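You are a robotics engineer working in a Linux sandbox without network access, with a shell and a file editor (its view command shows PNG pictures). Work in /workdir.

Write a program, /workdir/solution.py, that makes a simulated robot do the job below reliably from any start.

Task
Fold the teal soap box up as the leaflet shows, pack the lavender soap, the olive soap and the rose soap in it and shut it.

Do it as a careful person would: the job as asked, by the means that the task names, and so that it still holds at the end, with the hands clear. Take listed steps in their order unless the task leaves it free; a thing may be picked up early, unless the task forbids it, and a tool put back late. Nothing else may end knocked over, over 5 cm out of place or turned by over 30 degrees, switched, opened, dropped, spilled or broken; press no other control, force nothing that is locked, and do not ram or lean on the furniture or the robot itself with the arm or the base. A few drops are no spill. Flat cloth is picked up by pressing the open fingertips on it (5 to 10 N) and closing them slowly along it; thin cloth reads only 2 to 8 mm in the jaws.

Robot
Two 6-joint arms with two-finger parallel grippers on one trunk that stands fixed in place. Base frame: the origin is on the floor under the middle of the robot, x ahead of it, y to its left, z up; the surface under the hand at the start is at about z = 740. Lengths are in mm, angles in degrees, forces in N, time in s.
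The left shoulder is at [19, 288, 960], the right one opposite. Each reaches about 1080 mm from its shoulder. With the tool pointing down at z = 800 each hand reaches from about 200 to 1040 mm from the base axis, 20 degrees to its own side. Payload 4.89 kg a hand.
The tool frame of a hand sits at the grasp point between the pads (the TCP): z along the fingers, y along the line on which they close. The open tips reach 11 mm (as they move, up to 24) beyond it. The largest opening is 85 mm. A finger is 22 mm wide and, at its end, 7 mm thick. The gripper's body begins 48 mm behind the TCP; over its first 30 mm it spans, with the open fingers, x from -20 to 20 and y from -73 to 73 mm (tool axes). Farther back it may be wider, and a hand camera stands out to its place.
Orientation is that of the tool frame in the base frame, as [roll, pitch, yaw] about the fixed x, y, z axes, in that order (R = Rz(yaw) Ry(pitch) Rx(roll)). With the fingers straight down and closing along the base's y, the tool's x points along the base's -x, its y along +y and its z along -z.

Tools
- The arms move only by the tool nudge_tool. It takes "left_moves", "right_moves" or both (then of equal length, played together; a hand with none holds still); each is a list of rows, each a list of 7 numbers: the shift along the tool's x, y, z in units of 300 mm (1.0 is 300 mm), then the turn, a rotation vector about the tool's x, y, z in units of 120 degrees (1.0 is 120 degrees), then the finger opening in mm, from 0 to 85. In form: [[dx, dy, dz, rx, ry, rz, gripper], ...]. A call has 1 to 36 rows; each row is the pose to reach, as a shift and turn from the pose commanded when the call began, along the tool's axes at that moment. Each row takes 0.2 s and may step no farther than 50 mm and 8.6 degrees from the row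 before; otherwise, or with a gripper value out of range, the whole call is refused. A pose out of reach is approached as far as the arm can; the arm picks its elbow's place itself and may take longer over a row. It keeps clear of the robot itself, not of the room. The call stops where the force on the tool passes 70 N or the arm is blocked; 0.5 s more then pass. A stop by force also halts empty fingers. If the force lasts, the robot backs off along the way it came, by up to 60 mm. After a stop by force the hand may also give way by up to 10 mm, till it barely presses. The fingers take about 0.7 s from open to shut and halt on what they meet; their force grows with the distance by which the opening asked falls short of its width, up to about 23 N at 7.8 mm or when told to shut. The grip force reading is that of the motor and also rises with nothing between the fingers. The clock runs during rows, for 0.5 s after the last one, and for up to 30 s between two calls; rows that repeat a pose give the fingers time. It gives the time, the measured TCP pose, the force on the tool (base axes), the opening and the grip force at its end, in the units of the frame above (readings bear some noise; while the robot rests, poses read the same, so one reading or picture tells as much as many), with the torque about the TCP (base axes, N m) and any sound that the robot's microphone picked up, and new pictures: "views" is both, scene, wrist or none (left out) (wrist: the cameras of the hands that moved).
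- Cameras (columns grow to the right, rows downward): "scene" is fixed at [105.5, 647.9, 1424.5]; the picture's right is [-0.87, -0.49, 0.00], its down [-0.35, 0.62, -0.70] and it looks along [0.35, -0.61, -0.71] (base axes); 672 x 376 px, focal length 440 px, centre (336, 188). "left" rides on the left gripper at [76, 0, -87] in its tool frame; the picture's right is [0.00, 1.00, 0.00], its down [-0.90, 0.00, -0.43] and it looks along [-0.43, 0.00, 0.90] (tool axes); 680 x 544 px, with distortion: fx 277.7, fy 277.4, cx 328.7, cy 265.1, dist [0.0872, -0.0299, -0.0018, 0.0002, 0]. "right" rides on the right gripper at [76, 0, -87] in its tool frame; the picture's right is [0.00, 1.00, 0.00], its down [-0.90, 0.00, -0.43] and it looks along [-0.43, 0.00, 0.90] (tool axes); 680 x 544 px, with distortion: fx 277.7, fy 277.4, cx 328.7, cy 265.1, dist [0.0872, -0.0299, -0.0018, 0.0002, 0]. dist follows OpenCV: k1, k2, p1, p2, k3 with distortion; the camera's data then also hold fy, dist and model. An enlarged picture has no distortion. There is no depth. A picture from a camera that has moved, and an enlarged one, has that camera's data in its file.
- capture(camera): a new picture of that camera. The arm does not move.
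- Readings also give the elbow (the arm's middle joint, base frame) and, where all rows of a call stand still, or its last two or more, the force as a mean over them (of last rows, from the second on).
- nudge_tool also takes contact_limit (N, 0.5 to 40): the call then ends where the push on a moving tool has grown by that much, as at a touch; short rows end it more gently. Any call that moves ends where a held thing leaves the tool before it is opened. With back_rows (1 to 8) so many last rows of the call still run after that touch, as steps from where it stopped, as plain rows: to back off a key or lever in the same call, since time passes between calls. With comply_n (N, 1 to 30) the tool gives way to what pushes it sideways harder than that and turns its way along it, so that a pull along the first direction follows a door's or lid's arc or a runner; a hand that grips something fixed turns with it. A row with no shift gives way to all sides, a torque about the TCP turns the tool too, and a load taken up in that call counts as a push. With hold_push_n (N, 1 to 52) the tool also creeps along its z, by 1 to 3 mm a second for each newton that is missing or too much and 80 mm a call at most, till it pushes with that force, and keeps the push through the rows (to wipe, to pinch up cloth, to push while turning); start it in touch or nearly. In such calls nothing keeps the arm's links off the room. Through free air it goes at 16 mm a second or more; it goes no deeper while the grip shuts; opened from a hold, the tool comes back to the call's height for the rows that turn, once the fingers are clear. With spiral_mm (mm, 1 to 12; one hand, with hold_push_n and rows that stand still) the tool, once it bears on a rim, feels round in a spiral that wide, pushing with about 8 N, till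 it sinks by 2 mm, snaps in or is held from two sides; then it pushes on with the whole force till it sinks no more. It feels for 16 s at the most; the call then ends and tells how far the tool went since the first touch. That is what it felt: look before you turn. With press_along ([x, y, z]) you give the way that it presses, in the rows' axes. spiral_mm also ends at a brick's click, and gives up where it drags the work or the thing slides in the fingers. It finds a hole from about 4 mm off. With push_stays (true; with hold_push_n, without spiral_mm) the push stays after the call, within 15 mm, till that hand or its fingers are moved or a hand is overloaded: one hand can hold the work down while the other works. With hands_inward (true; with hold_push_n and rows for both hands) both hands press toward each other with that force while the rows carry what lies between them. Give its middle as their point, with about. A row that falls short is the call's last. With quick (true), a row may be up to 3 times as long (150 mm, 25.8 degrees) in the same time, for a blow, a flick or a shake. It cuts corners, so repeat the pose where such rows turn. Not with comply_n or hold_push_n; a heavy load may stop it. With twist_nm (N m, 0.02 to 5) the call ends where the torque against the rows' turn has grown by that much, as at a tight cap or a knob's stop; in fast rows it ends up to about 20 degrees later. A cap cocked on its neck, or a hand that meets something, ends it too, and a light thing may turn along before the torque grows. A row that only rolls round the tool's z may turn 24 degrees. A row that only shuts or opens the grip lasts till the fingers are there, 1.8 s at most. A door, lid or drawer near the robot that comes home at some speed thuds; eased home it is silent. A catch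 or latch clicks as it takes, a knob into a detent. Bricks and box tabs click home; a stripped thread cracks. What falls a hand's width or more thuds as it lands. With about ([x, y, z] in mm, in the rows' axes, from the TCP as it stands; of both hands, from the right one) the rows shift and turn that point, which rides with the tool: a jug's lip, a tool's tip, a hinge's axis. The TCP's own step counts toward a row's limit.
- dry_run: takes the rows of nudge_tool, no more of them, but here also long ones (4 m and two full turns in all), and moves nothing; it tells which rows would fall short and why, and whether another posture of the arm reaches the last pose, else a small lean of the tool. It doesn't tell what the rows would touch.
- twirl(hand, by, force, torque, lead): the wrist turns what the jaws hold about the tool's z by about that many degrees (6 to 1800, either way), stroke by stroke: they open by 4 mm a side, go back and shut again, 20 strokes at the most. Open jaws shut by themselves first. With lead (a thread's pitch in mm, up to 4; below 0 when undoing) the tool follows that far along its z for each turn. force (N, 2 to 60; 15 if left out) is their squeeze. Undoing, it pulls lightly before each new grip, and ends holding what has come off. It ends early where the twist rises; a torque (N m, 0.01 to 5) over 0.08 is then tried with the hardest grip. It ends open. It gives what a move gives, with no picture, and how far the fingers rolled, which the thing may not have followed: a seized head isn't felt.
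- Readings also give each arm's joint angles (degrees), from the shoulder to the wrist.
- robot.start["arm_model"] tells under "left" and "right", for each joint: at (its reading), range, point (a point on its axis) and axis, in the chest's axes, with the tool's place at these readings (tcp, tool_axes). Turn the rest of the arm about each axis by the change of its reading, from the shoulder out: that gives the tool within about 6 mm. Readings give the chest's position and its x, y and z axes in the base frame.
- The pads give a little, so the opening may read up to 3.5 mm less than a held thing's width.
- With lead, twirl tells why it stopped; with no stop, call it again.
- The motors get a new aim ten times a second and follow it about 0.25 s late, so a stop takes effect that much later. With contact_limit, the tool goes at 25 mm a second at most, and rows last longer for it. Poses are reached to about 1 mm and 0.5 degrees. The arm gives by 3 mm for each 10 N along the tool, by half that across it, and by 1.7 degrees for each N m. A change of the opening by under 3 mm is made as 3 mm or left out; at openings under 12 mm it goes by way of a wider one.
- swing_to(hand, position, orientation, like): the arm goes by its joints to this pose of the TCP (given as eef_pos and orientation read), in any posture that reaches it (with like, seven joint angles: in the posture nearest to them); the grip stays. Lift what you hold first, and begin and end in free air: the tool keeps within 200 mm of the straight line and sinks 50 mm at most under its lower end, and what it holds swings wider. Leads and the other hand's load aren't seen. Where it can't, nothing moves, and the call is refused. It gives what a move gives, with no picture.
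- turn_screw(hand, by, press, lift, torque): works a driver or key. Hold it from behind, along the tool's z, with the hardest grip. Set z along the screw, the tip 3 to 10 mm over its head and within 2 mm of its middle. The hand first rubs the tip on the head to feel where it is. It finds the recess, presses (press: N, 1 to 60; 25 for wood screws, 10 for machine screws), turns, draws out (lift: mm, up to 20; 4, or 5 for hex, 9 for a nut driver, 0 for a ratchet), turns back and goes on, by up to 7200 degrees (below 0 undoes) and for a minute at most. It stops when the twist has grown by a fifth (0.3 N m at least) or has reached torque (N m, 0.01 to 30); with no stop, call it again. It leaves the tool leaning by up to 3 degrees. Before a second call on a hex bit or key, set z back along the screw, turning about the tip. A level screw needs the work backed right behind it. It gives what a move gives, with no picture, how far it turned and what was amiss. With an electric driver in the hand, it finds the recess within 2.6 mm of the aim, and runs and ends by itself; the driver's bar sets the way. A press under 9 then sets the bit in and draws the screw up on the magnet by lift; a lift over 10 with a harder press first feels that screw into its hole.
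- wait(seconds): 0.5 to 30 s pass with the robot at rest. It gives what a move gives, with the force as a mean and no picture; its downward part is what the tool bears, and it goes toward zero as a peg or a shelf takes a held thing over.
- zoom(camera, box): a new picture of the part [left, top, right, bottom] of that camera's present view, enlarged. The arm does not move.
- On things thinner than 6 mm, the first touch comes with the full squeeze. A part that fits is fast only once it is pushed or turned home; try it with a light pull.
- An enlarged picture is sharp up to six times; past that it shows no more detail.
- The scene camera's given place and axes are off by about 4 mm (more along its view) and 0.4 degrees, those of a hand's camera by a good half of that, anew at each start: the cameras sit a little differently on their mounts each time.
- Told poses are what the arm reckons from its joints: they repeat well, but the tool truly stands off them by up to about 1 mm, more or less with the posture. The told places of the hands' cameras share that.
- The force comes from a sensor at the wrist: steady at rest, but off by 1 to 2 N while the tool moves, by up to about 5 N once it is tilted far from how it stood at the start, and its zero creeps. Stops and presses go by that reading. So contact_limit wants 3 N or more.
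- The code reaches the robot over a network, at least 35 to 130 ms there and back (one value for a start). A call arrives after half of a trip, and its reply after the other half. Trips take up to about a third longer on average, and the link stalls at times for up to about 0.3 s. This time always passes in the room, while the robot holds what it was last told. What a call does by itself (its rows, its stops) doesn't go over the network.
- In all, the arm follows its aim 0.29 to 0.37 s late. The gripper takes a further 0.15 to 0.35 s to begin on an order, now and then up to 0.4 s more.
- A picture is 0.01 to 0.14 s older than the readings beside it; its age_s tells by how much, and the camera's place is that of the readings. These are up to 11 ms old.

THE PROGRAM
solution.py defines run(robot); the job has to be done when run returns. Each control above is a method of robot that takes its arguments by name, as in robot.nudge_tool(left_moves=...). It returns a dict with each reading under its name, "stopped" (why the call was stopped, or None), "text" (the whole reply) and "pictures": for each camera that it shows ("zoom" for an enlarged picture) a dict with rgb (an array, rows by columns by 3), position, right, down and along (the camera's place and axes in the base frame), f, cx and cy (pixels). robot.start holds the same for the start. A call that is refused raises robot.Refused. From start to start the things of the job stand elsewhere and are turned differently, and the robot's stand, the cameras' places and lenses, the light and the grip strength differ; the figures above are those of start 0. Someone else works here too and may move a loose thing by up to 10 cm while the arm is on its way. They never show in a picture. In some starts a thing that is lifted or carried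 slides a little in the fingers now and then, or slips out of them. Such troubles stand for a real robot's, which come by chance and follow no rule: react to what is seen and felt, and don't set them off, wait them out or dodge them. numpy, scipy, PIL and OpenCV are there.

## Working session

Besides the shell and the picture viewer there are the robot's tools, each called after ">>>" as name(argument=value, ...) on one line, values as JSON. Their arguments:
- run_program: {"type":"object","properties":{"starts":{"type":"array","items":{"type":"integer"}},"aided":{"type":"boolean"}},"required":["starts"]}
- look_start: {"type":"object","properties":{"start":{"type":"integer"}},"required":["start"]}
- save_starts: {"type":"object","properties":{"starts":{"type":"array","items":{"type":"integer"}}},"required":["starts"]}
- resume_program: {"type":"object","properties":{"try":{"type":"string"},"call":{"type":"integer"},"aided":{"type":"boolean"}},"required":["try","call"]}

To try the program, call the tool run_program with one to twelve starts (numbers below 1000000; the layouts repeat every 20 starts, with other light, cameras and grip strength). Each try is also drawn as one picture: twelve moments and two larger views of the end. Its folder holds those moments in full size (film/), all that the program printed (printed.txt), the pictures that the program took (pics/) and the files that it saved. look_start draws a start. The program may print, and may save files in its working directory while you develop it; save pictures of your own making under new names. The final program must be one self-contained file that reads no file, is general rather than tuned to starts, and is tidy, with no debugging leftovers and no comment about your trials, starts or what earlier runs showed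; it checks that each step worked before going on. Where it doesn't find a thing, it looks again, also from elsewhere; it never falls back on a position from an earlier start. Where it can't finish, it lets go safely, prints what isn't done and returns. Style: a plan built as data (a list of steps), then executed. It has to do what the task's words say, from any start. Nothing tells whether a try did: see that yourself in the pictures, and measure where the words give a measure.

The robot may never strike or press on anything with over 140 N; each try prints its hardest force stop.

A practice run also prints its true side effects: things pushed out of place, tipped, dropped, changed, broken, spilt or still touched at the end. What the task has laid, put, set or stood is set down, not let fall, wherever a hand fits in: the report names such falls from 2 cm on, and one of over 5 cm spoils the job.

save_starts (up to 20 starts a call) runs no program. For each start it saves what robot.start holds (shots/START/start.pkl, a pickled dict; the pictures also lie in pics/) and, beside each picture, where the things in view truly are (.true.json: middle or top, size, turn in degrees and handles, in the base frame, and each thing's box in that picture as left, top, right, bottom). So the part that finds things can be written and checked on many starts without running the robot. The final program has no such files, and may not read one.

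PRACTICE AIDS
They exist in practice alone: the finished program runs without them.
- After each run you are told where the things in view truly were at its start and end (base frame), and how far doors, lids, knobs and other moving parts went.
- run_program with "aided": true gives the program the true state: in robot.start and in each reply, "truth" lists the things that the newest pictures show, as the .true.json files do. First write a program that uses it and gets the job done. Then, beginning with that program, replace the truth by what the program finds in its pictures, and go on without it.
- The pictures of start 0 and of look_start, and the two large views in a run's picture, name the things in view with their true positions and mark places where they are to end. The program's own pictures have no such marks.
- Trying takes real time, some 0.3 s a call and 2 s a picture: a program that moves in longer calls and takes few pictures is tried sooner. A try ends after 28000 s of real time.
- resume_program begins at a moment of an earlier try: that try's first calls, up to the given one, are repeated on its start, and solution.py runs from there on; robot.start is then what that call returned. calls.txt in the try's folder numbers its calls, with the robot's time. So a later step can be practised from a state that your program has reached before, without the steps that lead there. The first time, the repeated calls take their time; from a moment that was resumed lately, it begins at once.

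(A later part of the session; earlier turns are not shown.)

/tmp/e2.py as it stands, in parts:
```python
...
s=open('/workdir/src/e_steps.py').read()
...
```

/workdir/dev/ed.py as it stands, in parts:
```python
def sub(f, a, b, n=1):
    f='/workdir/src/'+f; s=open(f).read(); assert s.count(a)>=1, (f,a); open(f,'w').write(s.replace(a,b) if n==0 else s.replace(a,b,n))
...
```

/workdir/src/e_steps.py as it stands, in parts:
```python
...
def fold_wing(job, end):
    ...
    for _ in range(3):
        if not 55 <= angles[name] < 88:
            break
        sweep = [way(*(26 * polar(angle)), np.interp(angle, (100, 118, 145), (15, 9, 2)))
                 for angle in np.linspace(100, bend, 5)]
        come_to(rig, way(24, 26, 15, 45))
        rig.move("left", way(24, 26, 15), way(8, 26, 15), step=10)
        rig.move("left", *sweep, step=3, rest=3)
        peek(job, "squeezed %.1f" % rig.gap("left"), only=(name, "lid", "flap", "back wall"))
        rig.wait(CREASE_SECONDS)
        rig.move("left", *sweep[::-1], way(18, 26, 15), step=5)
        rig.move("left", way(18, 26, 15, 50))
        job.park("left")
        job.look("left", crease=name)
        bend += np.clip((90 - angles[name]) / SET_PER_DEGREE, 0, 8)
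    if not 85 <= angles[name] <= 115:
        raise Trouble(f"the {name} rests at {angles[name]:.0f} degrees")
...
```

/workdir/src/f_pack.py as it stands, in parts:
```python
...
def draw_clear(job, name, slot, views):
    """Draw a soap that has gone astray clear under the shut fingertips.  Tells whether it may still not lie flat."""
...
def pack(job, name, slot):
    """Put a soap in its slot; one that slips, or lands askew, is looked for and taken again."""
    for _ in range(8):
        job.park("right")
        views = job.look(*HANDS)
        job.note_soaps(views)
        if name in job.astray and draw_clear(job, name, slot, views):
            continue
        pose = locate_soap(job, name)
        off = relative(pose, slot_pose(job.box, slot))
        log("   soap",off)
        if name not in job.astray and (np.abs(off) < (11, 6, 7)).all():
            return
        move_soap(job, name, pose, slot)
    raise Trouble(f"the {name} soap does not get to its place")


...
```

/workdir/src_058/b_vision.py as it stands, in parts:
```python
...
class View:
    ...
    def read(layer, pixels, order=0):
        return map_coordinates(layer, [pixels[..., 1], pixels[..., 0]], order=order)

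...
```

>>> run_program(starts=[125,132,138,120,143,151], aided=true)

```text
start 125: the program ran to its end; ended at 1173 s after 467 calls; force stops 0; side effects: none; picture: runs/065_start125/film.png
truly, at the start (base frame, mm): teal soap box middle [533.0, 91.0, 741.0], turned 6.0 degrees; lavender soap middle [431.0, -232.0, 749.0], turned 89.0 degrees; teal soap box inside top [533.0, 93.0, 743.0], turned 6.0 degrees; olive soap middle [475.0, -116.0, 749.0], turned -18.0 degrees; rose soap middle [525.0, -255.0, 749.0], turned 43.0 degrees; teal soap box right back ear middle [647.0, 197.0, 741.0], turned to 0.0 degrees (shut 90.0, open 0.0); teal soap box right lid wing middle [627.0, 288.0, 741.0], turned to 0.0 degrees (shut 90.0, open 0.0); teal soap box right side middle [657.0, 104.0, 741.0], turned to 0.0 degrees (shut 90.0, open 0.0); teal soap box back wall middle [524.0, 185.0, 741.0], turned to -0.0 degrees (shut 90.0, open 0.0); box leaflet middle [860.0, 64.0, 873.0], turned -104.0 degrees; teal soap box lid middle [514.0, 274.0, 741.0], turned to 0.0 degrees (shut 90.0, open 0.0); teal soap box right front ear middle [667.0, 8.0, 741.0], turned to -0.0 degrees (shut 90.0, open 0.0); teal soap box lid flap middle [506.0, 358.0, 741.0], turned to 0.0 degrees (shut 90.0, open 0.0); teal soap box inner wall middle [549.0, -53.0, 741.0], turned to 0.0 degrees (shut 90.0, open 0.0); teal soap box front wall middle [543.0, -2.0, 741.0], turned to -0.0 degrees (shut 90.0, open 0.0); teal soap box wall top middle [546.0, -28.0, 741.0], turned to -0.0 degrees (shut 90.0, open 0.0)
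truly, at the end (base frame, mm): teal soap box wall top middle [560.0, 64.0, 787.0], turned to 87.9 degrees (shut 90.0, open 0.0); teal soap box front wall middle [559.0, 61.0, 764.0], turned to 89.3 degrees (shut 90.0, open 0.0); teal soap box inner wall middle [560.0, 68.0, 765.0], turned to 91.2 degrees (shut 90.0, open 0.0); teal soap box lid flap middle [560.0, 73.0, 766.0], turned to 85.9 degrees (shut 90.0, open 0.0); teal soap box lid middle [563.0, 140.0, 785.0], turned to 93.6 degrees (shut 90.0, open 0.0); teal soap box right lid wing middle [659.0, 133.0, 768.0], turned to 90.3 degrees (shut 90.0, open 0.0); teal soap box left lid wing middle [466.0, 141.0, 768.0], turned to 90.0 degrees (shut 90.0, open 0.0); teal soap box right side middle [664.0, 128.0, 764.0], turned to 89.3 degrees (shut 90.0, open 0.0); teal soap box left side middle [461.0, 137.0, 764.0], turned to 90.5 degrees (shut 90.0, open 0.0); teal soap box back wall middle [566.0, 205.0, 764.0], turned to 87.2 degrees (shut 90.0, open 0.0); box leaflet middle [860.0, 64.0, 873.0], turned -104.0 degrees
truly, parts that move: teal soap box right back ear turns from 90 (shut) to 0 (open) degrees: 0 at the start, -24.3 to 155.9 on the way, 89.3 at the end; teal soap box right lid wing turns from 90 (shut) to 0 (open) degrees: 0 at the start, 0 to 152.2 on the way, 90.3 at the end; teal soap box right side turns from 90 (shut) to 0 (open) degrees: 0 at the start, 0 to 144.8 on the way, 89.3 at the end; teal soap box back wall turns from 90 (shut) to 0 (open) degrees: -0 at the start, -0.1 to 90.6 on the way, 87.2 at the end; teal soap box lid turns from 90 (shut) to 0 (open) degrees: 0 at the start, -1.4 to 93.6 on the way, 93.6 at the end; teal soap box right front ear turns from 90 (shut) to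 0 (open) degrees: -0 at the start, -24.3 to 154.9 on the way, 89.6 at the end; teal soap box lid flap turns from 90 (shut) to 0 (open) degrees: 0 at the start, 0 to 104.1 on the way, 85.9 at the end; teal soap box inner wall turns from 90 (shut) to 0 (open) degrees: 0 at the start, 0 to 109.1 on the way, 91.2 at the end

start 132: the program ran to its end; ended at 1137 s after 482 calls; force stops 0; side effects: none; picture: runs/065_start132/film.png
truly, at the start (base frame, mm): teal soap box middle [521.0, 120.0, 741.0], turned 9.0 degrees; lavender soap middle [380.0, -107.0, 749.0], turned -105.0 degrees; teal soap box inside top [521.0, 122.0, 743.0], turned 9.0 degrees; olive soap middle [593.0, -227.0, 749.0], turned 177.0 degrees; rose soap middle [671.0, -65.0, 749.0], turned -109.0 degrees; teal soap box right lid wing middle [605.0, 322.0, 741.0], turned to 0.0 degrees (shut 90.0, open 0.0); teal soap box right back ear middle [629.0, 232.0, 741.0], turned to 0.0 degrees (shut 90.0, open 0.0); teal soap box lid middle [493.0, 301.0, 741.0], turned to -0.0 degrees (shut 90.0, open 0.0); teal soap box right side middle [644.0, 140.0, 741.0], turned to 0.0 degrees (shut 90.0, open 0.0); teal soap box lid flap middle [479.0, 385.0, 741.0], turned to 0.0 degrees (shut 90.0, open 0.0); box leaflet middle [825.0, 84.0, 873.0], turned -91.0 degrees; teal soap box back wall middle [506.0, 213.0, 741.0], turned to -0.0 degrees (shut 90.0, open 0.0); teal soap box inner wall middle [544.0, -23.0, 741.0], turned to 0.0 degrees (shut 90.0, open 0.0); teal soap box wall top middle [540.0, 2.0, 741.0], turned to -0.0 degrees (shut 90.0, open 0.0); teal soap box front wall middle [536.0, 27.0, 741.0], turned to -0.0 degrees (shut 90.0, open 0.0); teal soap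 box right front ear middle [659.0, 44.0, 741.0], turned to -0.0 degrees (shut 90.0, open 0.0)
truly, at the end (base frame, mm): teal soap box wall top middle [499.0, 50.0, 787.0], turned to 87.8 degrees (shut 90.0, open 0.0); teal soap box front wall middle [498.0, 47.0, 764.0], turned to 89.3 degrees (shut 90.0, open 0.0); teal soap box lid flap middle [500.0, 58.0, 768.0], turned to 86.4 degrees (shut 90.0, open 0.0); teal soap box inner wall middle [499.0, 54.0, 765.0], turned to 91.3 degrees (shut 90.0, open 0.0); teal soap box lid middle [509.0, 125.0, 786.0], turned to 93.1 degrees (shut 90.0, open 0.0); teal soap box left lid wing middle [413.0, 135.0, 769.0], turned to 90.2 degrees (shut 90.0, open 0.0); teal soap box right lid wing middle [605.0, 109.0, 769.0], turned to 87.5 degrees (shut 90.0, open 0.0); teal soap box left side middle [407.0, 132.0, 764.0], turned to 90.0 degrees (shut 90.0, open 0.0); teal soap box right side middle [609.0, 104.0, 764.0], turned to 89.3 degrees (shut 90.0, open 0.0); teal soap box back wall middle [518.0, 190.0, 764.0], turned to 87.2 degrees (shut 90.0, open 0.0); box leaflet middle [825.0, 84.0, 873.0], turned -91.0 degrees
truly, parts that move: teal soap box right lid wing turns from 90 (shut) to 0 (open) degrees: 0 at the start, 0 to 154.8 on the way, 87.5 at the end; teal soap box right back ear turns from 90 (shut) to 0 (open) degrees: 0 at the start, -28.4 to 154.2 on the way, 89.3 at the end; teal soap box lid turns from 90 (shut) to 0 (open) degrees: -0 at the start, -0.3 to 93.1 on the way, 93.1 at the end; teal soap box right side turns from 90 (shut) to 0 (open) degrees: 0 at the start, 0 to 146.7 on the way, 89.3 at the end; teal soap box lid flap turns from 90 (shut) to 0 (open) degrees: 0 at the start, 0 to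 103.6 on the way, 86.4 at the end; teal soap box back wall turns from 90 (shut) to 0 (open) degrees: -0 at the start, -0 to 90.6 on the way, 87.2 at the end; teal soap box inner wall turns from 90 (shut) to 0 (open) degrees: 0 at the start, 0 to 108.6 on the way, 91.3 at the end; teal soap box wall top turns from 90 (shut) to 0 (open) degrees: -0 at the start, -0 to 98 on the way, 87.8 at the end

start 138: the program ran to its end; ended at 1170 s after 478 calls; force stops 0; side effects: none; picture: runs/065_start138/film.png
truly, at the start (base frame, mm): teal soap box middle [414.0, 82.0, 741.0], turned -7.0 degrees; lavender soap middle [592.0, -183.0, 749.0], turned -20.0 degrees; teal soap box inside top [414.0, 84.0, 743.0], turned -7.0 degrees; olive soap middle [508.0, -263.0, 749.0], turned -166.0 degrees; rose soap middle [339.0, -178.0, 749.0], turned -153.0 degrees; box leaflet middle [743.0, 143.0, 873.0], turned -100.0 degrees; teal soap box right back ear middle [549.0, 159.0, 741.0], turned to 0.0 degrees (shut 90.0, open 0.0); teal soap box right lid wing middle [550.0, 252.0, 741.0], turned to 0.0 degrees (shut 90.0, open 0.0); teal soap box right side middle [537.0, 66.0, 741.0], turned to 0.0 degrees (shut 90.0, open 0.0); teal soap box lid middle [437.0, 264.0, 741.0], turned to -0.0 degrees (shut 90.0, open 0.0); teal soap box back wall middle [426.0, 176.0, 741.0], turned to -0.0 degrees (shut 90.0, open 0.0); teal soap box lid flap middle [447.0, 348.0, 741.0], turned to 0.0 degrees (shut 90.0, open 0.0); teal soap box right front ear middle [525.0, -30.0, 741.0], turned to -0.0 degrees (shut 90.0, open 0.0); teal soap box front wall middle [402.0, -12.0, 741.0], turned to -0.0 degrees (shut 90.0, open 0.0); teal soap box left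 lid wing middle [324.0, 281.0, 741.0], turned to 0.0 degrees (shut 90.0, open 0.0); teal soap box wall top middle [399.0, -37.0, 741.0], turned to -0.0 degrees (shut 90.0, open 0.0)
truly, at the end (base frame, mm): teal soap box inside top [440.0, 131.0, 743.0], turned -16.0 degrees; teal soap box wall top middle [421.0, 63.0, 787.0], turned to 89.3 degrees (shut 90.0, open 0.0); teal soap box front wall middle [420.0, 60.0, 764.0], turned to 89.3 degrees (shut 90.0, open 0.0); teal soap box lid flap middle [423.0, 71.0, 768.0], turned to 86.6 degrees (shut 90.0, open 0.0); teal soap box lid middle [441.0, 136.0, 786.0], turned to 92.9 degrees (shut 90.0, open 0.0); teal soap box right lid wing middle [534.0, 107.0, 769.0], turned to 89.8 degrees (shut 90.0, open 0.0); teal soap box left lid wing middle [347.0, 159.0, 769.0], turned to 90.2 degrees (shut 90.0, open 0.0); teal soap box right side middle [537.0, 102.0, 764.0], turned to 89.6 degrees (shut 90.0, open 0.0); teal soap box left side middle [342.0, 156.0, 764.0], turned to 90.4 degrees (shut 90.0, open 0.0); teal soap box back wall middle [459.0, 199.0, 764.0], turned to 87.2 degrees (shut 90.0, open 0.0); box leaflet middle [743.0, 143.0, 873.0], turned -100.0 degrees
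truly, parts that move: teal soap box right back ear turns from 90 (shut) to 0 (open) degrees: 0 at the start, -27.9 to 155.6 on the way, 89.3 at the end; teal soap box right lid wing turns from 90 (shut) to 0 (open) degrees: 0 at the start, 0 to 154 on the way, 89.8 at the end; teal soap box right side turns from 90 (shut) to 0 (open) degrees: 0 at the start, 0 to 146.5 on the way, 89.6 at the end; teal soap box lid turns from 90 (shut) to 0 (open) degrees: -0 at the start, -0.5 to 92.9 on the way, 92.9 at the end; teal soap box back wall turns from 90 (shut) to 0 (open) degrees: -0 at the start, -0 to 90.6 on the way, 87.2 at the end; teal soap box lid flap turns from 90 (shut) to 0 (open) degrees: 0 at the start, 0 to 102.1 on the way, 86.6 at the end; teal soap box right front ear turns from 90 (shut) to 0 (open) degrees: -0 at the start, -27.9 to 154.3 on the way, 89.6 at the end; teal soap box front wall turns from 90 (shut) to 0 (open) degrees: -0 at the start, -0 to 90.5 on the way, 89.3 at the end

start 120: the program ran to its end; ended at 1208 s after 503 calls; force stops 0; side effects: none; picture: runs/065_start120/film.png
truly, at the start (base frame, mm): teal soap box middle [487.0, 75.0, 741.0], turned 23.0 degrees; lavender soap middle [477.0, -227.0, 749.0], turned 165.0 degrees; teal soap box inside top [486.0, 77.0, 743.0], turned 23.0 degrees; olive soap middle [619.0, -219.0, 749.0], turned 57.0 degrees; rose soap middle [568.0, -321.0, 749.0], turned 32.0 degrees; box leaflet middle [797.0, 81.0, 873.0], turned -85.0 degrees; teal soap box right side middle [601.0, 123.0, 741.0], turned to 0.0 degrees (shut 90.0, open 0.0); teal soap box right front ear middle [638.0, 34.0, 741.0], turned to -0.0 degrees (shut 90.0, open 0.0); teal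 soap box right back ear middle [565.0, 209.0, 741.0], turned to 0.0 degrees (shut 90.0, open 0.0); teal soap box front wall middle [523.0, -12.0, 741.0], turned to -0.0 degrees (shut 90.0, open 0.0); teal soap box back wall middle [450.0, 162.0, 741.0], turned to -0.0 degrees (shut 90.0, open 0.0); teal soap box wall top middle [533.0, -36.0, 741.0], turned to -0.0 degrees (shut 90.0, open 0.0); teal soap box inner wall middle [543.0, -59.0, 741.0], turned to 0.0 degrees (shut 90.0, open 0.0); teal soap box right lid wing middle [520.0, 291.0, 741.0], turned to 0.0 degrees (shut 90.0, open 0.0); teal soap box lid middle [416.0, 244.0, 741.0], turned to 0.0 degrees (shut 90.0, open 0.0); teal soap box left side middle [372.0, 27.0, 741.0], turned to 0.0 degrees (shut 90.0, open 0.0)
truly, at the end (base frame, mm): teal soap box middle [504.0, 97.0, 741.0], turned -6.0 degrees; teal soap box inside top [505.0, 98.0, 743.0], turned -6.0 degrees; teal soap box wall top middle [497.0, 29.0, 787.0], turned to 88.5 degrees (shut 90.0, open 0.0); teal soap box front wall middle [497.0, 25.0, 764.0], turned to 89.3 degrees (shut 90.0, open 0.0); teal soap box lid flap middle [498.0, 37.0, 767.0], turned to 86.1 degrees (shut 90.0, open 0.0); teal soap box inner wall middle [497.0, 32.0, 765.0], turned to 90.6 degrees (shut 90.0, open 0.0); teal soap box lid middle [505.0, 104.0, 786.0], turned to 93.4 degrees (shut 90.0, open 0.0); teal soap box right lid wing middle [602.0, 91.0, 769.0], turned to 88.6 degrees (shut 90.0, open 0.0); teal soap box left lid wing middle [410.0, 111.0, 769.0], turned to 95.1 degrees (shut 90.0, open 0.0); teal soap box right side middle [605.0, 86.0, 764.0], turned to 89.7 degrees (shut 90.0, open 0.0); teal soap box left side middle [404.0, 108.0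, 764.0], turned to 90.2 degrees (shut 90.0, open 0.0); teal soap box back wall middle [512.0, 169.0, 764.0], turned to 87.2 degrees (shut 90.0, open 0.0); box leaflet middle [797.0, 81.0, 873.0], turned -85.0 degrees
truly, parts that move: teal soap box right side turns from 90 (shut) to 0 (open) degrees: 0 at the start, 0 to 146.6 on the way, 89.7 at the end; teal soap box right front ear turns from 90 (shut) to 0 (open) degrees: -0 at the start, -27.9 to 156 on the way, 89.6 at the end; teal soap box right back ear turns from 90 (shut) to 0 (open) degrees: 0 at the start, -27.9 to 154.9 on the way, 89.7 at the end; teal soap box front wall turns from 90 (shut) to 0 (open) degrees: -0 at the start, -0 to 90.7 on the way, 89.3 at the end; teal soap box back wall turns from 90 (shut) to 0 (open) degrees: -0 at the start, -0.1 to 90.6 on the way, 87.2 at the end; teal soap box wall top turns from 90 (shut) to 0 (open) degrees: -0 at the start, -0 to 98.1 on the way, 88.5 at the end; teal soap box inner wall turns from 90 (shut) to 0 (open) degrees: 0 at the start, 0 to 103.2 on the way, 90.6 at the end; teal soap box right lid wing turns from 90 (shut) to 0 (open) degrees: 0 at the start, -0.4 to 152.4 on the way, 88.6 at the end

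start 143: the program ran to its end; ended at 1319 s after 559 calls; force stops 0; side effects: none; picture: runs/065_start143/film.png
truly, at the start (base frame, mm): teal soap box middle [534.0, 33.0, 741.0], turned 21.0 degrees; lavender soap middle [403.0, -207.0, 749.0], turned 162.0 degrees; teal soap box inside top [533.0, 35.0, 743.0], turned 21.0 degrees; olive soap middle [400.0, -334.0, 749.0], turned -162.0 degrees; rose soap middle [621.0, -293.0, 749.0], turned 55.0 degrees; teal soap box right back ear middle [615.0, 166.0, 741.0], turned to 0.0 degrees (shut 90.0, open 0.0); teal soap box right side middle [650.0, 79.0, 741.0], turned to 0.0 degrees (shut 90.0, open 0.0); teal soap box right lid wing middle [572.0, 248.0, 741.0], turned to 0.0 degrees (shut 90.0, open 0.0); teal soap box back wall middle [500.0, 121.0, 741.0], turned to -0.0 degrees (shut 90.0, open 0.0); teal soap box lid middle [467.0, 204.0, 741.0], turned to -0.0 degrees (shut 90.0, open 0.0); teal soap box right front ear middle [685.0, -11.0, 741.0], turned to -0.0 degrees (shut 90.0, open 0.0); teal soap box inner wall middle [587.0, -102.0, 741.0], turned to 0.0 degrees (shut 90.0, open 0.0); teal soap box lid flap middle [436.0, 283.0, 741.0], turned to 0.0 degrees (shut 90.0, open 0.0); teal soap box left front ear middle [454.0, -102.0, 741.0], turned to -0.0 degrees (shut 90.0, open 0.0); teal soap box front wall middle [569.0, -54.0, 741.0], turned to -0.0 degrees (shut 90.0, open 0.0); teal soap box wall top middle [578.0, -78.0, 741.0], turned to -0.0 degrees (shut 90.0, open 0.0)
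truly, at the end (base frame, mm): teal soap box wall top middle [588.0, -34.0, 787.0], turned to 88.1 degrees (shut 90.0, open 0.0); teal soap box front wall middle [589.0, -37.0, 764.0], turned to 89.3 degrees (shut 90.0, open 0.0); teal soap box lid flap middle [588.0, -25.0, 768.0], turned to 86.6 degrees (shut 90.0, open 0.0); teal soap box inner wall middle [588.0, -30.0, 765.0], turned to 91.0 degrees (shut 90.0, open 0.0); teal soap box lid middle [583.0, 42.0, 786.0], turned to 93.0 degrees (shut 90.0, open 0.0); teal soap box right lid wing middle [680.0, 46.0, 769.0], turned to 88.5 degrees (shut 90.0, open 0.0); teal soap box right side middle [685.0, 42.0, 764.0], turned to 89.2 degrees (shut 90.0, open 0.0); teal soap box left side middle [482.0, 27.0, 764.0], turned to 90.4 degrees (shut 90.0, open 0.0); teal soap box back wall middle [578.0, 107.0, 764.0], turned to 87.3 degrees (shut 90.0, open 0.0); box leaflet middle [898.0, -78.0, 873.0], turned -92.0 degrees
truly, parts that move: teal soap box right back ear turns from 90 (shut) to 0 (open) degrees: 0 at the start, -30.5 to 155 on the way, 89.3 at the end; teal soap box right side turns from 90 (shut) to 0 (open) degrees: 0 at the start, 0 to 147.2 on the way, 89.2 at the end; teal soap box right lid wing turns from 90 (shut) to 0 (open) degrees: 0 at the start, -0.1 to 153 on the way, 88.5 at the end; teal soap box back wall turns from 90 (shut) to 0 (open) degrees: -0 at the start, -0.5 to 90.6 on the way, 87.3 at the end; teal soap box lid turns from 90 (shut) to 0 (open) degrees: -0 at the start, -0.3 to 93 on the way, 93 at the end; teal soap box right front ear turns from 90 (shut) to 0 (open) degrees: -0 at the start, -30.5 to 153.2 on the way, 89.6 at the end; teal soap box inner wall turns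 from 90 (shut) to 0 (open) degrees: 0 at the start, 0 to 109.6 on the way, 91 at the end; teal soap box lid flap turns from 90 (shut) to 0 (open) degrees: 0 at the start, 0 to 103.3 on the way, 86.6 at the end

start 151: the program ran to its end; ended at 1228 s after 488 calls; force stops 0; side effects: none; picture: runs/065_start151/film.png
truly, at the start (base frame, mm): teal soap box middle [444.0, 170.0, 741.0], turned 0.0 degrees; lavender soap middle [320.0, -171.0, 749.0], turned 114.0 degrees; teal soap box inside top [444.0, 172.0, 743.0], turned 0.0 degrees; olive soap middle [503.0, -140.0, 749.0], turned 78.0 degrees; rose soap middle [415.0, -69.0, 749.0], turned -143.0 degrees; box leaflet middle [767.0, 224.0, 873.0], turned -74.0 degrees; teal soap box right lid wing middle [559.0, 356.0, 741.0], turned to 0.0 degrees (shut 90.0, open 0.0); teal soap box right back ear middle [569.0, 263.0, 741.0], turned to 0.0 degrees (shut 90.0, open 0.0); teal soap box lid middle [445.0, 353.0, 741.0], turned to -0.0 degrees (shut 90.0, open 0.0); teal soap box right side middle [569.0, 170.0, 741.0], turned to 0.0 degrees (shut 90.0, open 0.0); teal soap box lid flap middle [445.0, 438.0, 741.0], turned to 0.0 degrees (shut 90.0, open 0.0); teal soap box back wall middle [445.0, 264.0, 741.0], turned to -0.0 degrees (shut 90.0, open 0.0); teal soap box right front ear middle [568.0, 73.0, 741.0], turned to -0.0 degrees (shut 90.0, open 0.0); teal soap box inner wall middle [444.0, 24.0, 741.0], turned to 0.0 degrees (shut 90.0, open 0.0); teal soap box left lid wing middle [331.0, 356.0, 741.0], turned to 0.0 degrees (shut 90.0, open 0.0); teal soap box wall top middle [444.0, 50.0, 741.0], turned to -0.0 degrees (shut 90.0, open 0.0)
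truly, at the end (base frame, mm): teal soap box middle [399.0, 240.0, 741.0], turned -15.0 degrees; teal soap box wall top middle [381.0, 174.0, 787.0], turned to 87.5 degrees (shut 90.0, open 0.0); teal soap box front wall middle [380.0, 171.0, 764.0], turned to 89.3 degrees (shut 90.0, open 0.0); teal soap box inner wall middle [382.0, 178.0, 765.0], turned to 91.5 degrees (shut 90.0, open 0.0); teal soap box lid flap middle [383.0, 182.0, 767.0], turned to 86.1 degrees (shut 90.0, open 0.0); teal soap box lid middle [401.0, 247.0, 786.0], turned to 93.5 degrees (shut 90.0, open 0.0); teal soap box left lid wing middle [307.0, 269.0, 769.0], turned to 92.7 degrees (shut 90.0, open 0.0); teal soap box left side middle [301.0, 266.0, 764.0], turned to 90.3 degrees (shut 90.0, open 0.0); teal soap box right side middle [497.0, 214.0, 764.0], turned to 89.9 degrees (shut 90.0, open 0.0); teal soap box back wall middle [418.0, 310.0, 764.0], turned to 87.2 degrees (shut 90.0, open 0.0)
truly, parts that move: teal soap box right lid wing turns from 90 (shut) to 0 (open) degrees: 0 at the start, 0 to 157.1 on the way, 93 at the end; teal soap box right back ear turns from 90 (shut) to 0 (open) degrees: 0 at the start, -29.9 to 154.1 on the way, 89.4 at the end; teal soap box lid turns from 90 (shut) to 0 (open) degrees: -0 at the start, -0.4 to 93.5 on the way, 93.5 at the end; teal soap box right side turns from 90 (shut) to 0 (open) degrees: 0 at the start, 0 to 147.1 on the way, 89.9 at the end; teal soap box lid flap turns from 90 (shut) to 0 (open) degrees: 0 at the start, 0 to 104.5 on the way, 86.1 at the end; teal soap box back wall turns from 90 (shut) to 0 (open) degrees: -0 at the start, -0.6 to 90.6 on the way, 87.2 at the end; teal soap box right front ear turns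 from 90 (shut) to 0 (open) degrees: -0 at the start, -29.9 to 154.5 on the way, 89.6 at the end; teal soap box inner wall turns from 90 (shut) to 0 (open) degrees: 0 at the start, 0 to 108.6 on the way, 91.5 at the end
```

```bash
cd /workdir; mkdir -p src_065 && cp src/* src_065/
for d in runs/065*; do echo "== $d"; sed -n '/^13 fold/,/^15 crease/p' $d/log.txt | grep -E "squeezed|w=(8|9|1)|TROUBLE" | sed -E "s/ +/ /g; s/l\[[^]]*\] //; s/r\[[^]]*\] F\[[^]]*\]//; s/'lid.*//; s/squeezed//; s/L[0-9]+ 0\.[0-9]+//; s/e\[[^]]*\]//" | tr '\n' ';' | cut -c1-330; echo; grep -cE "touch" $d/log.txt; grep -E "blocked|high|TROUBLE|NONE" $d/log.txt | cut -c1-100 | head -5; done; python3 dev/final.py; sed -n 1,239p src/b_vision.py | head -0
```

```text
== runs/065_start120
  14.8 F[ 5.2 -0.3 -0.6]  {'fw': 152.4, ;  fw=91/0.1 ;  12.0 F[-3.5 0.4 0.4]  {'nw': 159.9, ;  nw=97/0.2 ;

4
== runs/065_start125
  14.8 F[ 4.6 -0. 0. ]  {'fw': 152.1, ;   fw=92/0.0 ;  14.4 F[ 0.3 1.3 -1.4]  {'nw': 154.5, ;  nw=92/0.0 ;

3
== runs/065_start132
  14.5 F[0.2 0.2 2. ]  {'fw': 154.8, ;  fw=89/0.1 ;  14.5 F[-4.9 -0.2 1.6]  {'nw': 153.9, ;  nw=93/0.1 ;

4
== runs/065_start138
  14.5 F[ 3.6 4.3 -1.1]  {'fw': 153.8, ;  fw=93/0.0 ;  14.5 F[-5.1 3.8 -1.4]  {'nw': 154.4, ;  nw=93/0.0 ;

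3
== runs/065_start143
  14.8 F[ 4.8 -0.3 0.3]  {'fw': 153.0, ;  fw=89/0.0 ;  12.4 F[-2.2 -0.5 -0.7]  {'nw': 158.4, ;  nw=96/0.0 ;

8
   blocked [637.1  13.3  21. ]
== runs/065_start151
  12.9 F[4.6 1.2 2.7]  {'fw': 157.1, ;  fw=95/0.1 ;  13.7 F[-5.7 -1.1 4.2]  {'nw': 155.7, ;  nw=95/0.1 ;

3
1639 lines
```

```bash
cd /workdir; grep -nE "#" solution.py | grep -v "# -----" | cut -c1-150; echo; grep -nEi "\b(trial|start [0-9]|run [0-9]|debug|todo|truth|open\(|pickle|earlier)" solution.py; python3 -m py_compile solution.py && python3 -c "
import solution; print([s.title for s in solution.PLAN])"; python3 -m pyflakes solution.py 2>&1 | head -5; cat dev/sheet.py
```

```text
26:# Colours are (log red/green, log blue/green), counted from those of the table top.
521:                # Card that gives way between the fingers is reported like a thing that is lost.
614:        return np.append(excess / np.sqrt(1 + np.maximum(excess, 0)), 2 * sunk)    # a part may be hidden
629:# What each stage of the work needs round the box.  hands: places with the room wanted there from
630:# tall things and from soaps.  feet: places where a finger stands on the table.  wrists: places
631:# where a wrist comes nearest to the robot, with the reach wanted there beyond the least.  A tightly
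632:# folded arm can wedge its fingertips on the table, hence the extra reach where they touch it.
647:LEAN_REACH = 4.9    # mm by which a wrist moves out for each degree that the hand leans
734:        self.astray = set()    # soaps that have left the fingers otherwise than by being set down
891:# The section of two shut fingertips across their pads: (out from the middle, up from the tip).
938:            return    # the panel stands up already and has given way
1058:    # The heel of the fingertips, just beyond the wall's narrow top, sets the crease before it.
1105:    # The tabs now scrape over the base: a fresh, low pinch that does not bear down lets them pass.
1291:# A grip in the soap's frame: spin 90 takes it by its length, spin 0 by its width.
1564:# creases are those in doubt when the step goes wrong; needs is the room it wants round the box.

331:            trials = [box.varied(angles={name: angle}) for angle in crease_range(name, 2.5)]
332:            scores = np.array([trial.evidence(views, 3.5) for trial in trials])
335:                trials[peak].fit(views, spans=(5, 2.5), loose=names)
336:            box = max((trials[peak] for peak in peaks), key=lambda b: b.evidence(views, 2))
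['look over the table', 'fold one side up', 'slide the blank by that side to where there is room', 'fold the other side up', 'fold the near back ear in', 'fold the far back ear in', 'fold the far front ear in', 'fold the near front ear in', 'raise the front wall', 'tuck the inner wall in over the ears', 'click the tabs home', 'make room for the work on the lid', 'raise the back wall', 'fold the far wing in', 'fold the near wing in', 'crease the flap', 'pack the lavender soap', 'pack the olive soap', 'pack the rose soap', 'see that all soaps lie in their places', 'shut the lid']
python3.13: No module named pyflakes
import sys,glob,os
from PIL import Image,ImageDraw
ds=sorted(glob.glob('/workdir/runs/%s_*'%sys.argv[1]))
W,H=272,150
im=Image.new('RGB',(W*4,H*((len(ds)+1)//2)))
for i,d in enumerate(ds):
    r=sorted(glob.glob(d+'/pics/*_right.png'))
    for k,f in enumerate((r[-3],r[-1])):
        t=Image.open(f).convert('RGB').crop((70,20,610,320)).resize((W,H)); ImageDraw.Draw(t).text((3,3),d[-2:],fill='red')
        im.paste(t,(W*(2*(i%2)+k),H*(i//2)))
im.save('/tmp/sheet.png')
```

```bash
cd /workdir; python3 - <<'E'
exec(open('/workdir/dev/ed.py').read())
sub('f_pack.py','if name in job.astray and draw_clear(','if name in job.astray and name in job.soaps and draw_clear(')
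import re
f='/workdir/src/b_vision.py'; s=open(f).read()
s=re.sub(r'\btrials\b','guesses',s); s=re.sub(r'\btrial\b','guess',s); open(f,'w').write(s)
E
grep -n "guess" src/b_vision.py; python3 dev/final.py; python3 -c "import solution"; cp solution.py final_066.py; mkdir -p src_066; cp src/* src_066/
sed -i "s/d\[-2:\]/d.split('start')[-1]/; s/r=sorted(glob.glob(d+'\/pics\/\*_right.png'))/r=sorted(glob.glob(d+'\/pics\/*_right.png'),key=lambda f:int(os.path.basename(f).split('_')[0]))/" dev/sheet.py
```

```text
175:            guesses = [box.varied(angles={name: angle}) for angle in crease_range(name, 2.5)]
176:            scores = np.array([guess.evidence(views, 3.5) for guess in guesses])
179:                guesses[peak].fit(views, spans=(5, 2.5), loose=names)
180:            box = max((guesses[peak] for peak in peaks), key=lambda b: b.evidence(views, 2))
234:    fits = [minimize(misfit, guess, method="Nelder-Mead", options={
235:        "initial_simplex": guess + np.vstack([np.zeros(3), np.diag([25, 25, 8])]), "xatol": 1, "fatol": 50})
236:        for guess in (np.array(max(matches)[1]), box.pose)]
1639 lines
```

>>> run_program(starts=[201,202,204,206,207,208,209,210,213,214,215,216], aided=false)

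```text
start 201: the program ran to its end; ended at 1002 s after 378 calls; force stops 0; side effects: none; picture: runs/066_start201/film.png
truly, at the start (base frame, mm): teal soap box middle [602.0, 140.0, 741.0], turned -2.0 degrees; lavender soap middle [445.0, -235.0, 749.0], turned -113.0 degrees; teal soap box inside top [602.0, 141.0, 743.0], turned -2.0 degrees; olive soap middle [505.0, -77.0, 749.0], turned 75.0 degrees; rose soap middle [629.0, -114.0, 749.0], turned 95.0 degrees; teal soap box left back ear middle [481.0, 238.0, 741.0], turned to 0.0 degrees (shut 90.0, open 0.0); teal soap box left lid wing middle [495.0, 330.0, 741.0], turned to 0.0 degrees (shut 90.0, open 0.0); teal soap box back wall middle [605.0, 234.0, 741.0], turned to -0.0 degrees (shut 90.0, open 0.0); teal soap box left side middle [478.0, 144.0, 741.0], turned to 0.0 degrees (shut 90.0, open 0.0); teal soap box lid middle [609.0, 323.0, 741.0], turned to -0.0 degrees (shut 90.0, open 0.0); teal soap box lid flap middle [612.0, 407.0, 741.0], turned to 0.0 degrees (shut 90.0, open 0.0); teal soap box left front ear middle [474.0, 47.0, 741.0], turned to -0.0 degrees (shut 90.0, open 0.0); teal soap box right back ear middle [729.0, 229.0, 741.0], turned to 0.0 degrees (shut 90.0, open 0.0); teal soap box front wall middle [599.0, 45.0, 741.0], turned to -0.0 degrees (shut 90.0, open 0.0); teal soap box right lid wing middle [723.0, 321.0, 741.0], turned to 0.0 degrees (shut 90.0, open 0.0); teal soap box wall top middle [598.0, 19.0, 741.0], turned to -0.0 degrees (shut 90.0, open 0.0)
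truly, at the end (base frame, mm): teal soap box wall top middle [595.0, 94.0, 787.0], turned to 87.3 degrees (shut 90.0, open 0.0); teal soap box front wall middle [595.0, 91.0, 764.0], turned to 89.3 degrees (shut 90.0, open 0.0); teal soap box lid flap middle [595.0, 102.0, 767.0], turned to 86.2 degrees (shut 90.0, open 0.0); teal soap box inner wall middle [595.0, 98.0, 765.0], turned to 91.8 degrees (shut 90.0, open 0.0); teal soap box lid middle [596.0, 169.0, 786.0], turned to 93.3 degrees (shut 90.0, open 0.0); teal soap box left lid wing middle [500.0, 169.0, 769.0], turned to 91.3 degrees (shut 90.0, open 0.0); teal soap box right side middle [698.0, 161.0, 764.0], turned to 89.3 degrees (shut 90.0, open 0.0); teal soap box left side middle [495.0, 164.0, 764.0], turned to 90.1 degrees (shut 90.0, open 0.0); teal soap box back wall middle [598.0, 235.0, 764.0], turned to 87.2 degrees (shut 90.0, open 0.0); box leaflet middle [906.0, 167.0, 873.0], turned -87.0 degrees
truly, parts that move: teal soap box left back ear turns from 90 (shut) to 0 (open) degrees: 0 at the start, -27.5 to 154.7 on the way, 89.4 at the end; teal soap box left lid wing turns from 90 (shut) to 0 (open) degrees: 0 at the start, -0.1 to 160 on the way, 91.3 at the end; teal soap box back wall turns from 90 (shut) to 0 (open) degrees: -0 at the start, -0 to 90.6 on the way, 87.2 at the end; teal soap box left side turns from 90 (shut) to 0 (open) degrees: 0 at the start, 0 to 145.9 on the way, 90.1 at the end; teal soap box lid turns from 90 (shut) to 0 (open) degrees: -0 at the start, -2.6 to 93.3 on the way, 93.3 at the end; teal soap box lid flap turns from 90 (shut) to 0 (open) degrees: 0 at the start, 0 to 102.4 on the way, 86.2 at the end; teal soap box left front ear turns from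 90 (shut) to 0 (open) degrees: -0 at the start, -27.6 to 155.4 on the way, 89.6 at the end; teal soap box right back ear turns from 90 (shut) to 0 (open) degrees: 0 at the start, -27.9 to 154.7 on the way, 89.3 at the end
The box is folded, packed and shut.

start 202: the program ran to its end; ended at 1038 s after 382 calls; force stops 0; side effects: none; picture: runs/066_start202/film.png
truly, at the start (base frame, mm): teal soap box middle [582.0, 191.0, 741.0], turned -32.0 degrees; lavender soap middle [459.0, -95.0, 749.0], turned 18.0 degrees; teal soap box inside top [583.0, 192.0, 743.0], turned -32.0 degrees; olive soap middle [609.0, -99.0, 749.0], turned 163.0 degrees; rose soap middle [745.0, -104.0, 749.0], turned 99.0 degrees; teal soap box lid middle [680.0, 346.0, 741.0], turned to -0.0 degrees (shut 90.0, open 0.0); teal soap box back wall middle [632.0, 271.0, 741.0], turned to -0.0 degrees (shut 90.0, open 0.0); teal soap box left lid wing middle [585.0, 409.0, 741.0], turned to 0.0 degrees (shut 90.0, open 0.0); teal soap box left back ear middle [527.0, 336.0, 741.0], turned to 0.0 degrees (shut 90.0, open 0.0); teal soap box lid flap middle [725.0, 418.0, 741.0], turned to 0.0 degrees (shut 90.0, open 0.0); teal soap box right lid wing middle [778.0, 288.0, 741.0], turned to 0.0 degrees (shut 90.0, open 0.0); teal soap box right back ear middle [737.0, 204.0, 741.0], turned to 0.0 degrees (shut 90.0, open 0.0); teal soap box left side middle [477.0, 257.0, 741.0], turned to 0.0 degrees (shut 90.0, open 0.0); teal soap box right side middle [687.0, 125.0, 741.0], turned to 0.0 degrees (shut 90.0, open 0.0); teal soap box front wall middle [532.0, 111.0, 741.0], turned to -0.0 degrees (shut 90.0, open 0.0); teal soap box right front ear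 middle [636.0, 43.0, 741.0], turned to -0.0 degrees (shut 90.0, open 0.0)
truly, at the end (base frame, mm): teal soap box middle [569.0, 140.0, 741.0], turned -8.0 degrees; teal soap box wall top middle [560.0, 72.0, 787.0], turned to 87.8 degrees (shut 90.0, open 0.0); teal soap box front wall middle [560.0, 69.0, 764.0], turned to 89.3 degrees (shut 90.0, open 0.0); teal soap box lid flap middle [561.0, 81.0, 767.0], turned to 86.2 degrees (shut 90.0, open 0.0); teal soap box inner wall middle [561.0, 76.0, 765.0], turned to 91.3 degrees (shut 90.0, open 0.0); teal soap box lid middle [570.0, 147.0, 786.0], turned to 93.3 degrees (shut 90.0, open 0.0); teal soap box right lid wing middle [666.0, 132.0, 769.0], turned to 90.9 degrees (shut 90.0, open 0.0); teal soap box left lid wing middle [475.0, 157.0, 769.0], turned to 93.5 degrees (shut 90.0, open 0.0); teal soap box right side middle [670.0, 127.0, 764.0], turned to 89.2 degrees (shut 90.0, open 0.0); teal soap box left side middle [469.0, 154.0, 764.0], turned to 90.2 degrees (shut 90.0, open 0.0); teal soap box back wall middle [579.0, 212.0, 764.0], turned to 87.2 degrees (shut 90.0, open 0.0); box leaflet middle [944.0, 181.0, 873.0], turned -93.0 degrees
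truly, parts that move: teal soap box lid turns from 90 (shut) to 0 (open) degrees: -0 at the start, -0.8 to 93.3 on the way, 93.3 at the end; teal soap box back wall turns from 90 (shut) to 0 (open) degrees: -0 at the start, -0.1 to 90.6 on the way, 87.2 at the end; teal soap box left lid wing turns from 90 (shut) to 0 (open) degrees: 0 at the start, 0 to 157.4 on the way, 93.5 at the end; teal soap box left back ear turns from 90 (shut) to 0 (open) degrees: 0 at the start, -26 to 154.3 on the way, 89.4 at the end; teal soap box lid flap turns from 90 (shut) to 0 (open) degrees: 0 at the start, 0 to 101.4 on the way, 86.2 at the end; teal soap box right lid wing turns from 90 (shut) to 0 (open) degrees: 0 at the start, 0 to 155 on the way, 90.9 at the end; teal soap box right back ear turns from 90 (shut) to 0 (open) degrees: 0 at the start, -27.6 to 155 on the way, 89.3 at the end; teal soap box left side turns from 90 (shut) to 0 (open) degrees: 0 at the start, 0 to 145.4 on the way, 90.2 at the end
The box is folded, packed and shut.

start 204: the program ran to its end; ended at 1019 s after 381 calls; force stops 0; side effects: none; picture: runs/066_start204/film.png
truly, at the start (base frame, mm): teal soap box middle [401.0, 91.0, 741.0], turned 24.0 degrees; lavender soap middle [444.0, -246.0, 749.0], turned -110.0 degrees; teal soap box inside top [400.0, 93.0, 743.0], turned 24.0 degrees; olive soap middle [400.0, -138.0, 749.0], turned -155.0 degrees; rose soap middle [550.0, -152.0, 749.0], turned 164.0 degrees; teal soap box right side middle [514.0, 142.0, 741.0], turned to 0.0 degrees (shut 90.0, open 0.0); teal soap box right back ear middle [475.0, 228.0, 741.0], turned to 0.0 degrees (shut 90.0, open 0.0); teal soap box right front ear middle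 [554.0, 54.0, 741.0], turned to -0.0 degrees (shut 90.0, open 0.0); box leaflet middle [779.0, 130.0, 873.0], turned -110.0 degrees; teal soap box back wall middle [362.0, 177.0, 741.0], turned to -0.0 degrees (shut 90.0, open 0.0); teal soap box right lid wing middle [428.0, 308.0, 741.0], turned to 0.0 degrees (shut 90.0, open 0.0); teal soap box front wall middle [440.0, 5.0, 741.0], turned to -0.0 degrees (shut 90.0, open 0.0); teal soap box wall top middle [451.0, -18.0, 741.0], turned to -0.0 degrees (shut 90.0, open 0.0); teal soap box lid middle [325.0, 258.0, 741.0], turned to -0.0 degrees (shut 90.0, open 0.0); teal soap box inner wall middle [461.0, -41.0, 741.0], turned to -0.0 degrees (shut 90.0, open 0.0); teal soap box left side middle [288.0, 40.0, 741.0], turned to 0.0 degrees (shut 90.0, open 0.0)
truly, at the end (base frame, mm): teal soap box middle [500.0, 111.0, 741.0], turned -7.0 degrees; teal soap box wall top middle [492.0, 43.0, 787.0], turned to 90.3 degrees (shut 90.0, open 0.0); teal soap box front wall middle [491.0, 40.0, 764.0], turned to 89.3 degrees (shut 90.0, open 0.0); teal soap box lid flap middle [493.0, 51.0, 767.0], turned to 86.3 degrees (shut 90.0, open 0.0); teal soap box inner wall middle [492.0, 47.0, 764.0], turned to 88.8 degrees (shut 90.0, open 0.0); teal soap box lid middle [500.0, 118.0, 786.0], turned to 93.2 degrees (shut 90.0, open 0.0); teal soap box right lid wing middle [596.0, 104.0, 769.0], turned to 90.6 degrees (shut 90.0, open 0.0); teal soap box left side middle [399.0, 123.0, 764.0], turned to 90.6 degrees (shut 90.0, open 0.0); teal soap box right side middle [601.0, 99.0, 764.0], turned to 89.3 degrees (shut 90.0, open 0.0); teal soap box back wall middle [508.0, 183.0, 764.0], turned to 87.2 degrees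 (shut 90.0, open 0.0); box leaflet middle [779.0, 130.0, 873.0], turned -110.0 degrees
truly, parts that move: teal soap box right side turns from 90 (shut) to 0 (open) degrees: 0 at the start, 0 to 147.9 on the way, 89.3 at the end; teal soap box right back ear turns from 90 (shut) to 0 (open) degrees: 0 at the start, -33.5 to 154.9 on the way, 89.3 at the end; teal soap box right front ear turns from 90 (shut) to 0 (open) degrees: -0 at the start, -33.5 to 154.9 on the way, 89.6 at the end; teal soap box back wall turns from 90 (shut) to 0 (open) degrees: -0 at the start, -0.2 to 90.6 on the way, 87.2 at the end; teal soap box right lid wing turns from 90 (shut) to 0 (open) degrees: 0 at the start, -0.3 to 152.5 on the way, 90.6 at the end; teal soap box front wall turns from 90 (shut) to 0 (open) degrees: -0 at the start, -0 to 90.8 on the way, 89.3 at the end; teal soap box wall top turns from 90 (shut) to 0 (open) degrees: -0 at the start, -0 to 97.9 on the way, 90.3 at the end; teal soap box lid turns from 90 (shut) to 0 (open) degrees: -0 at the start, -0.5 to 93.2 on the way, 93.2 at the end
The box is folded, packed and shut.

start 206: the program ran to its end; ended at 965 s after 371 calls; force stops 0; side effects: none; picture: runs/066_start206/film.png
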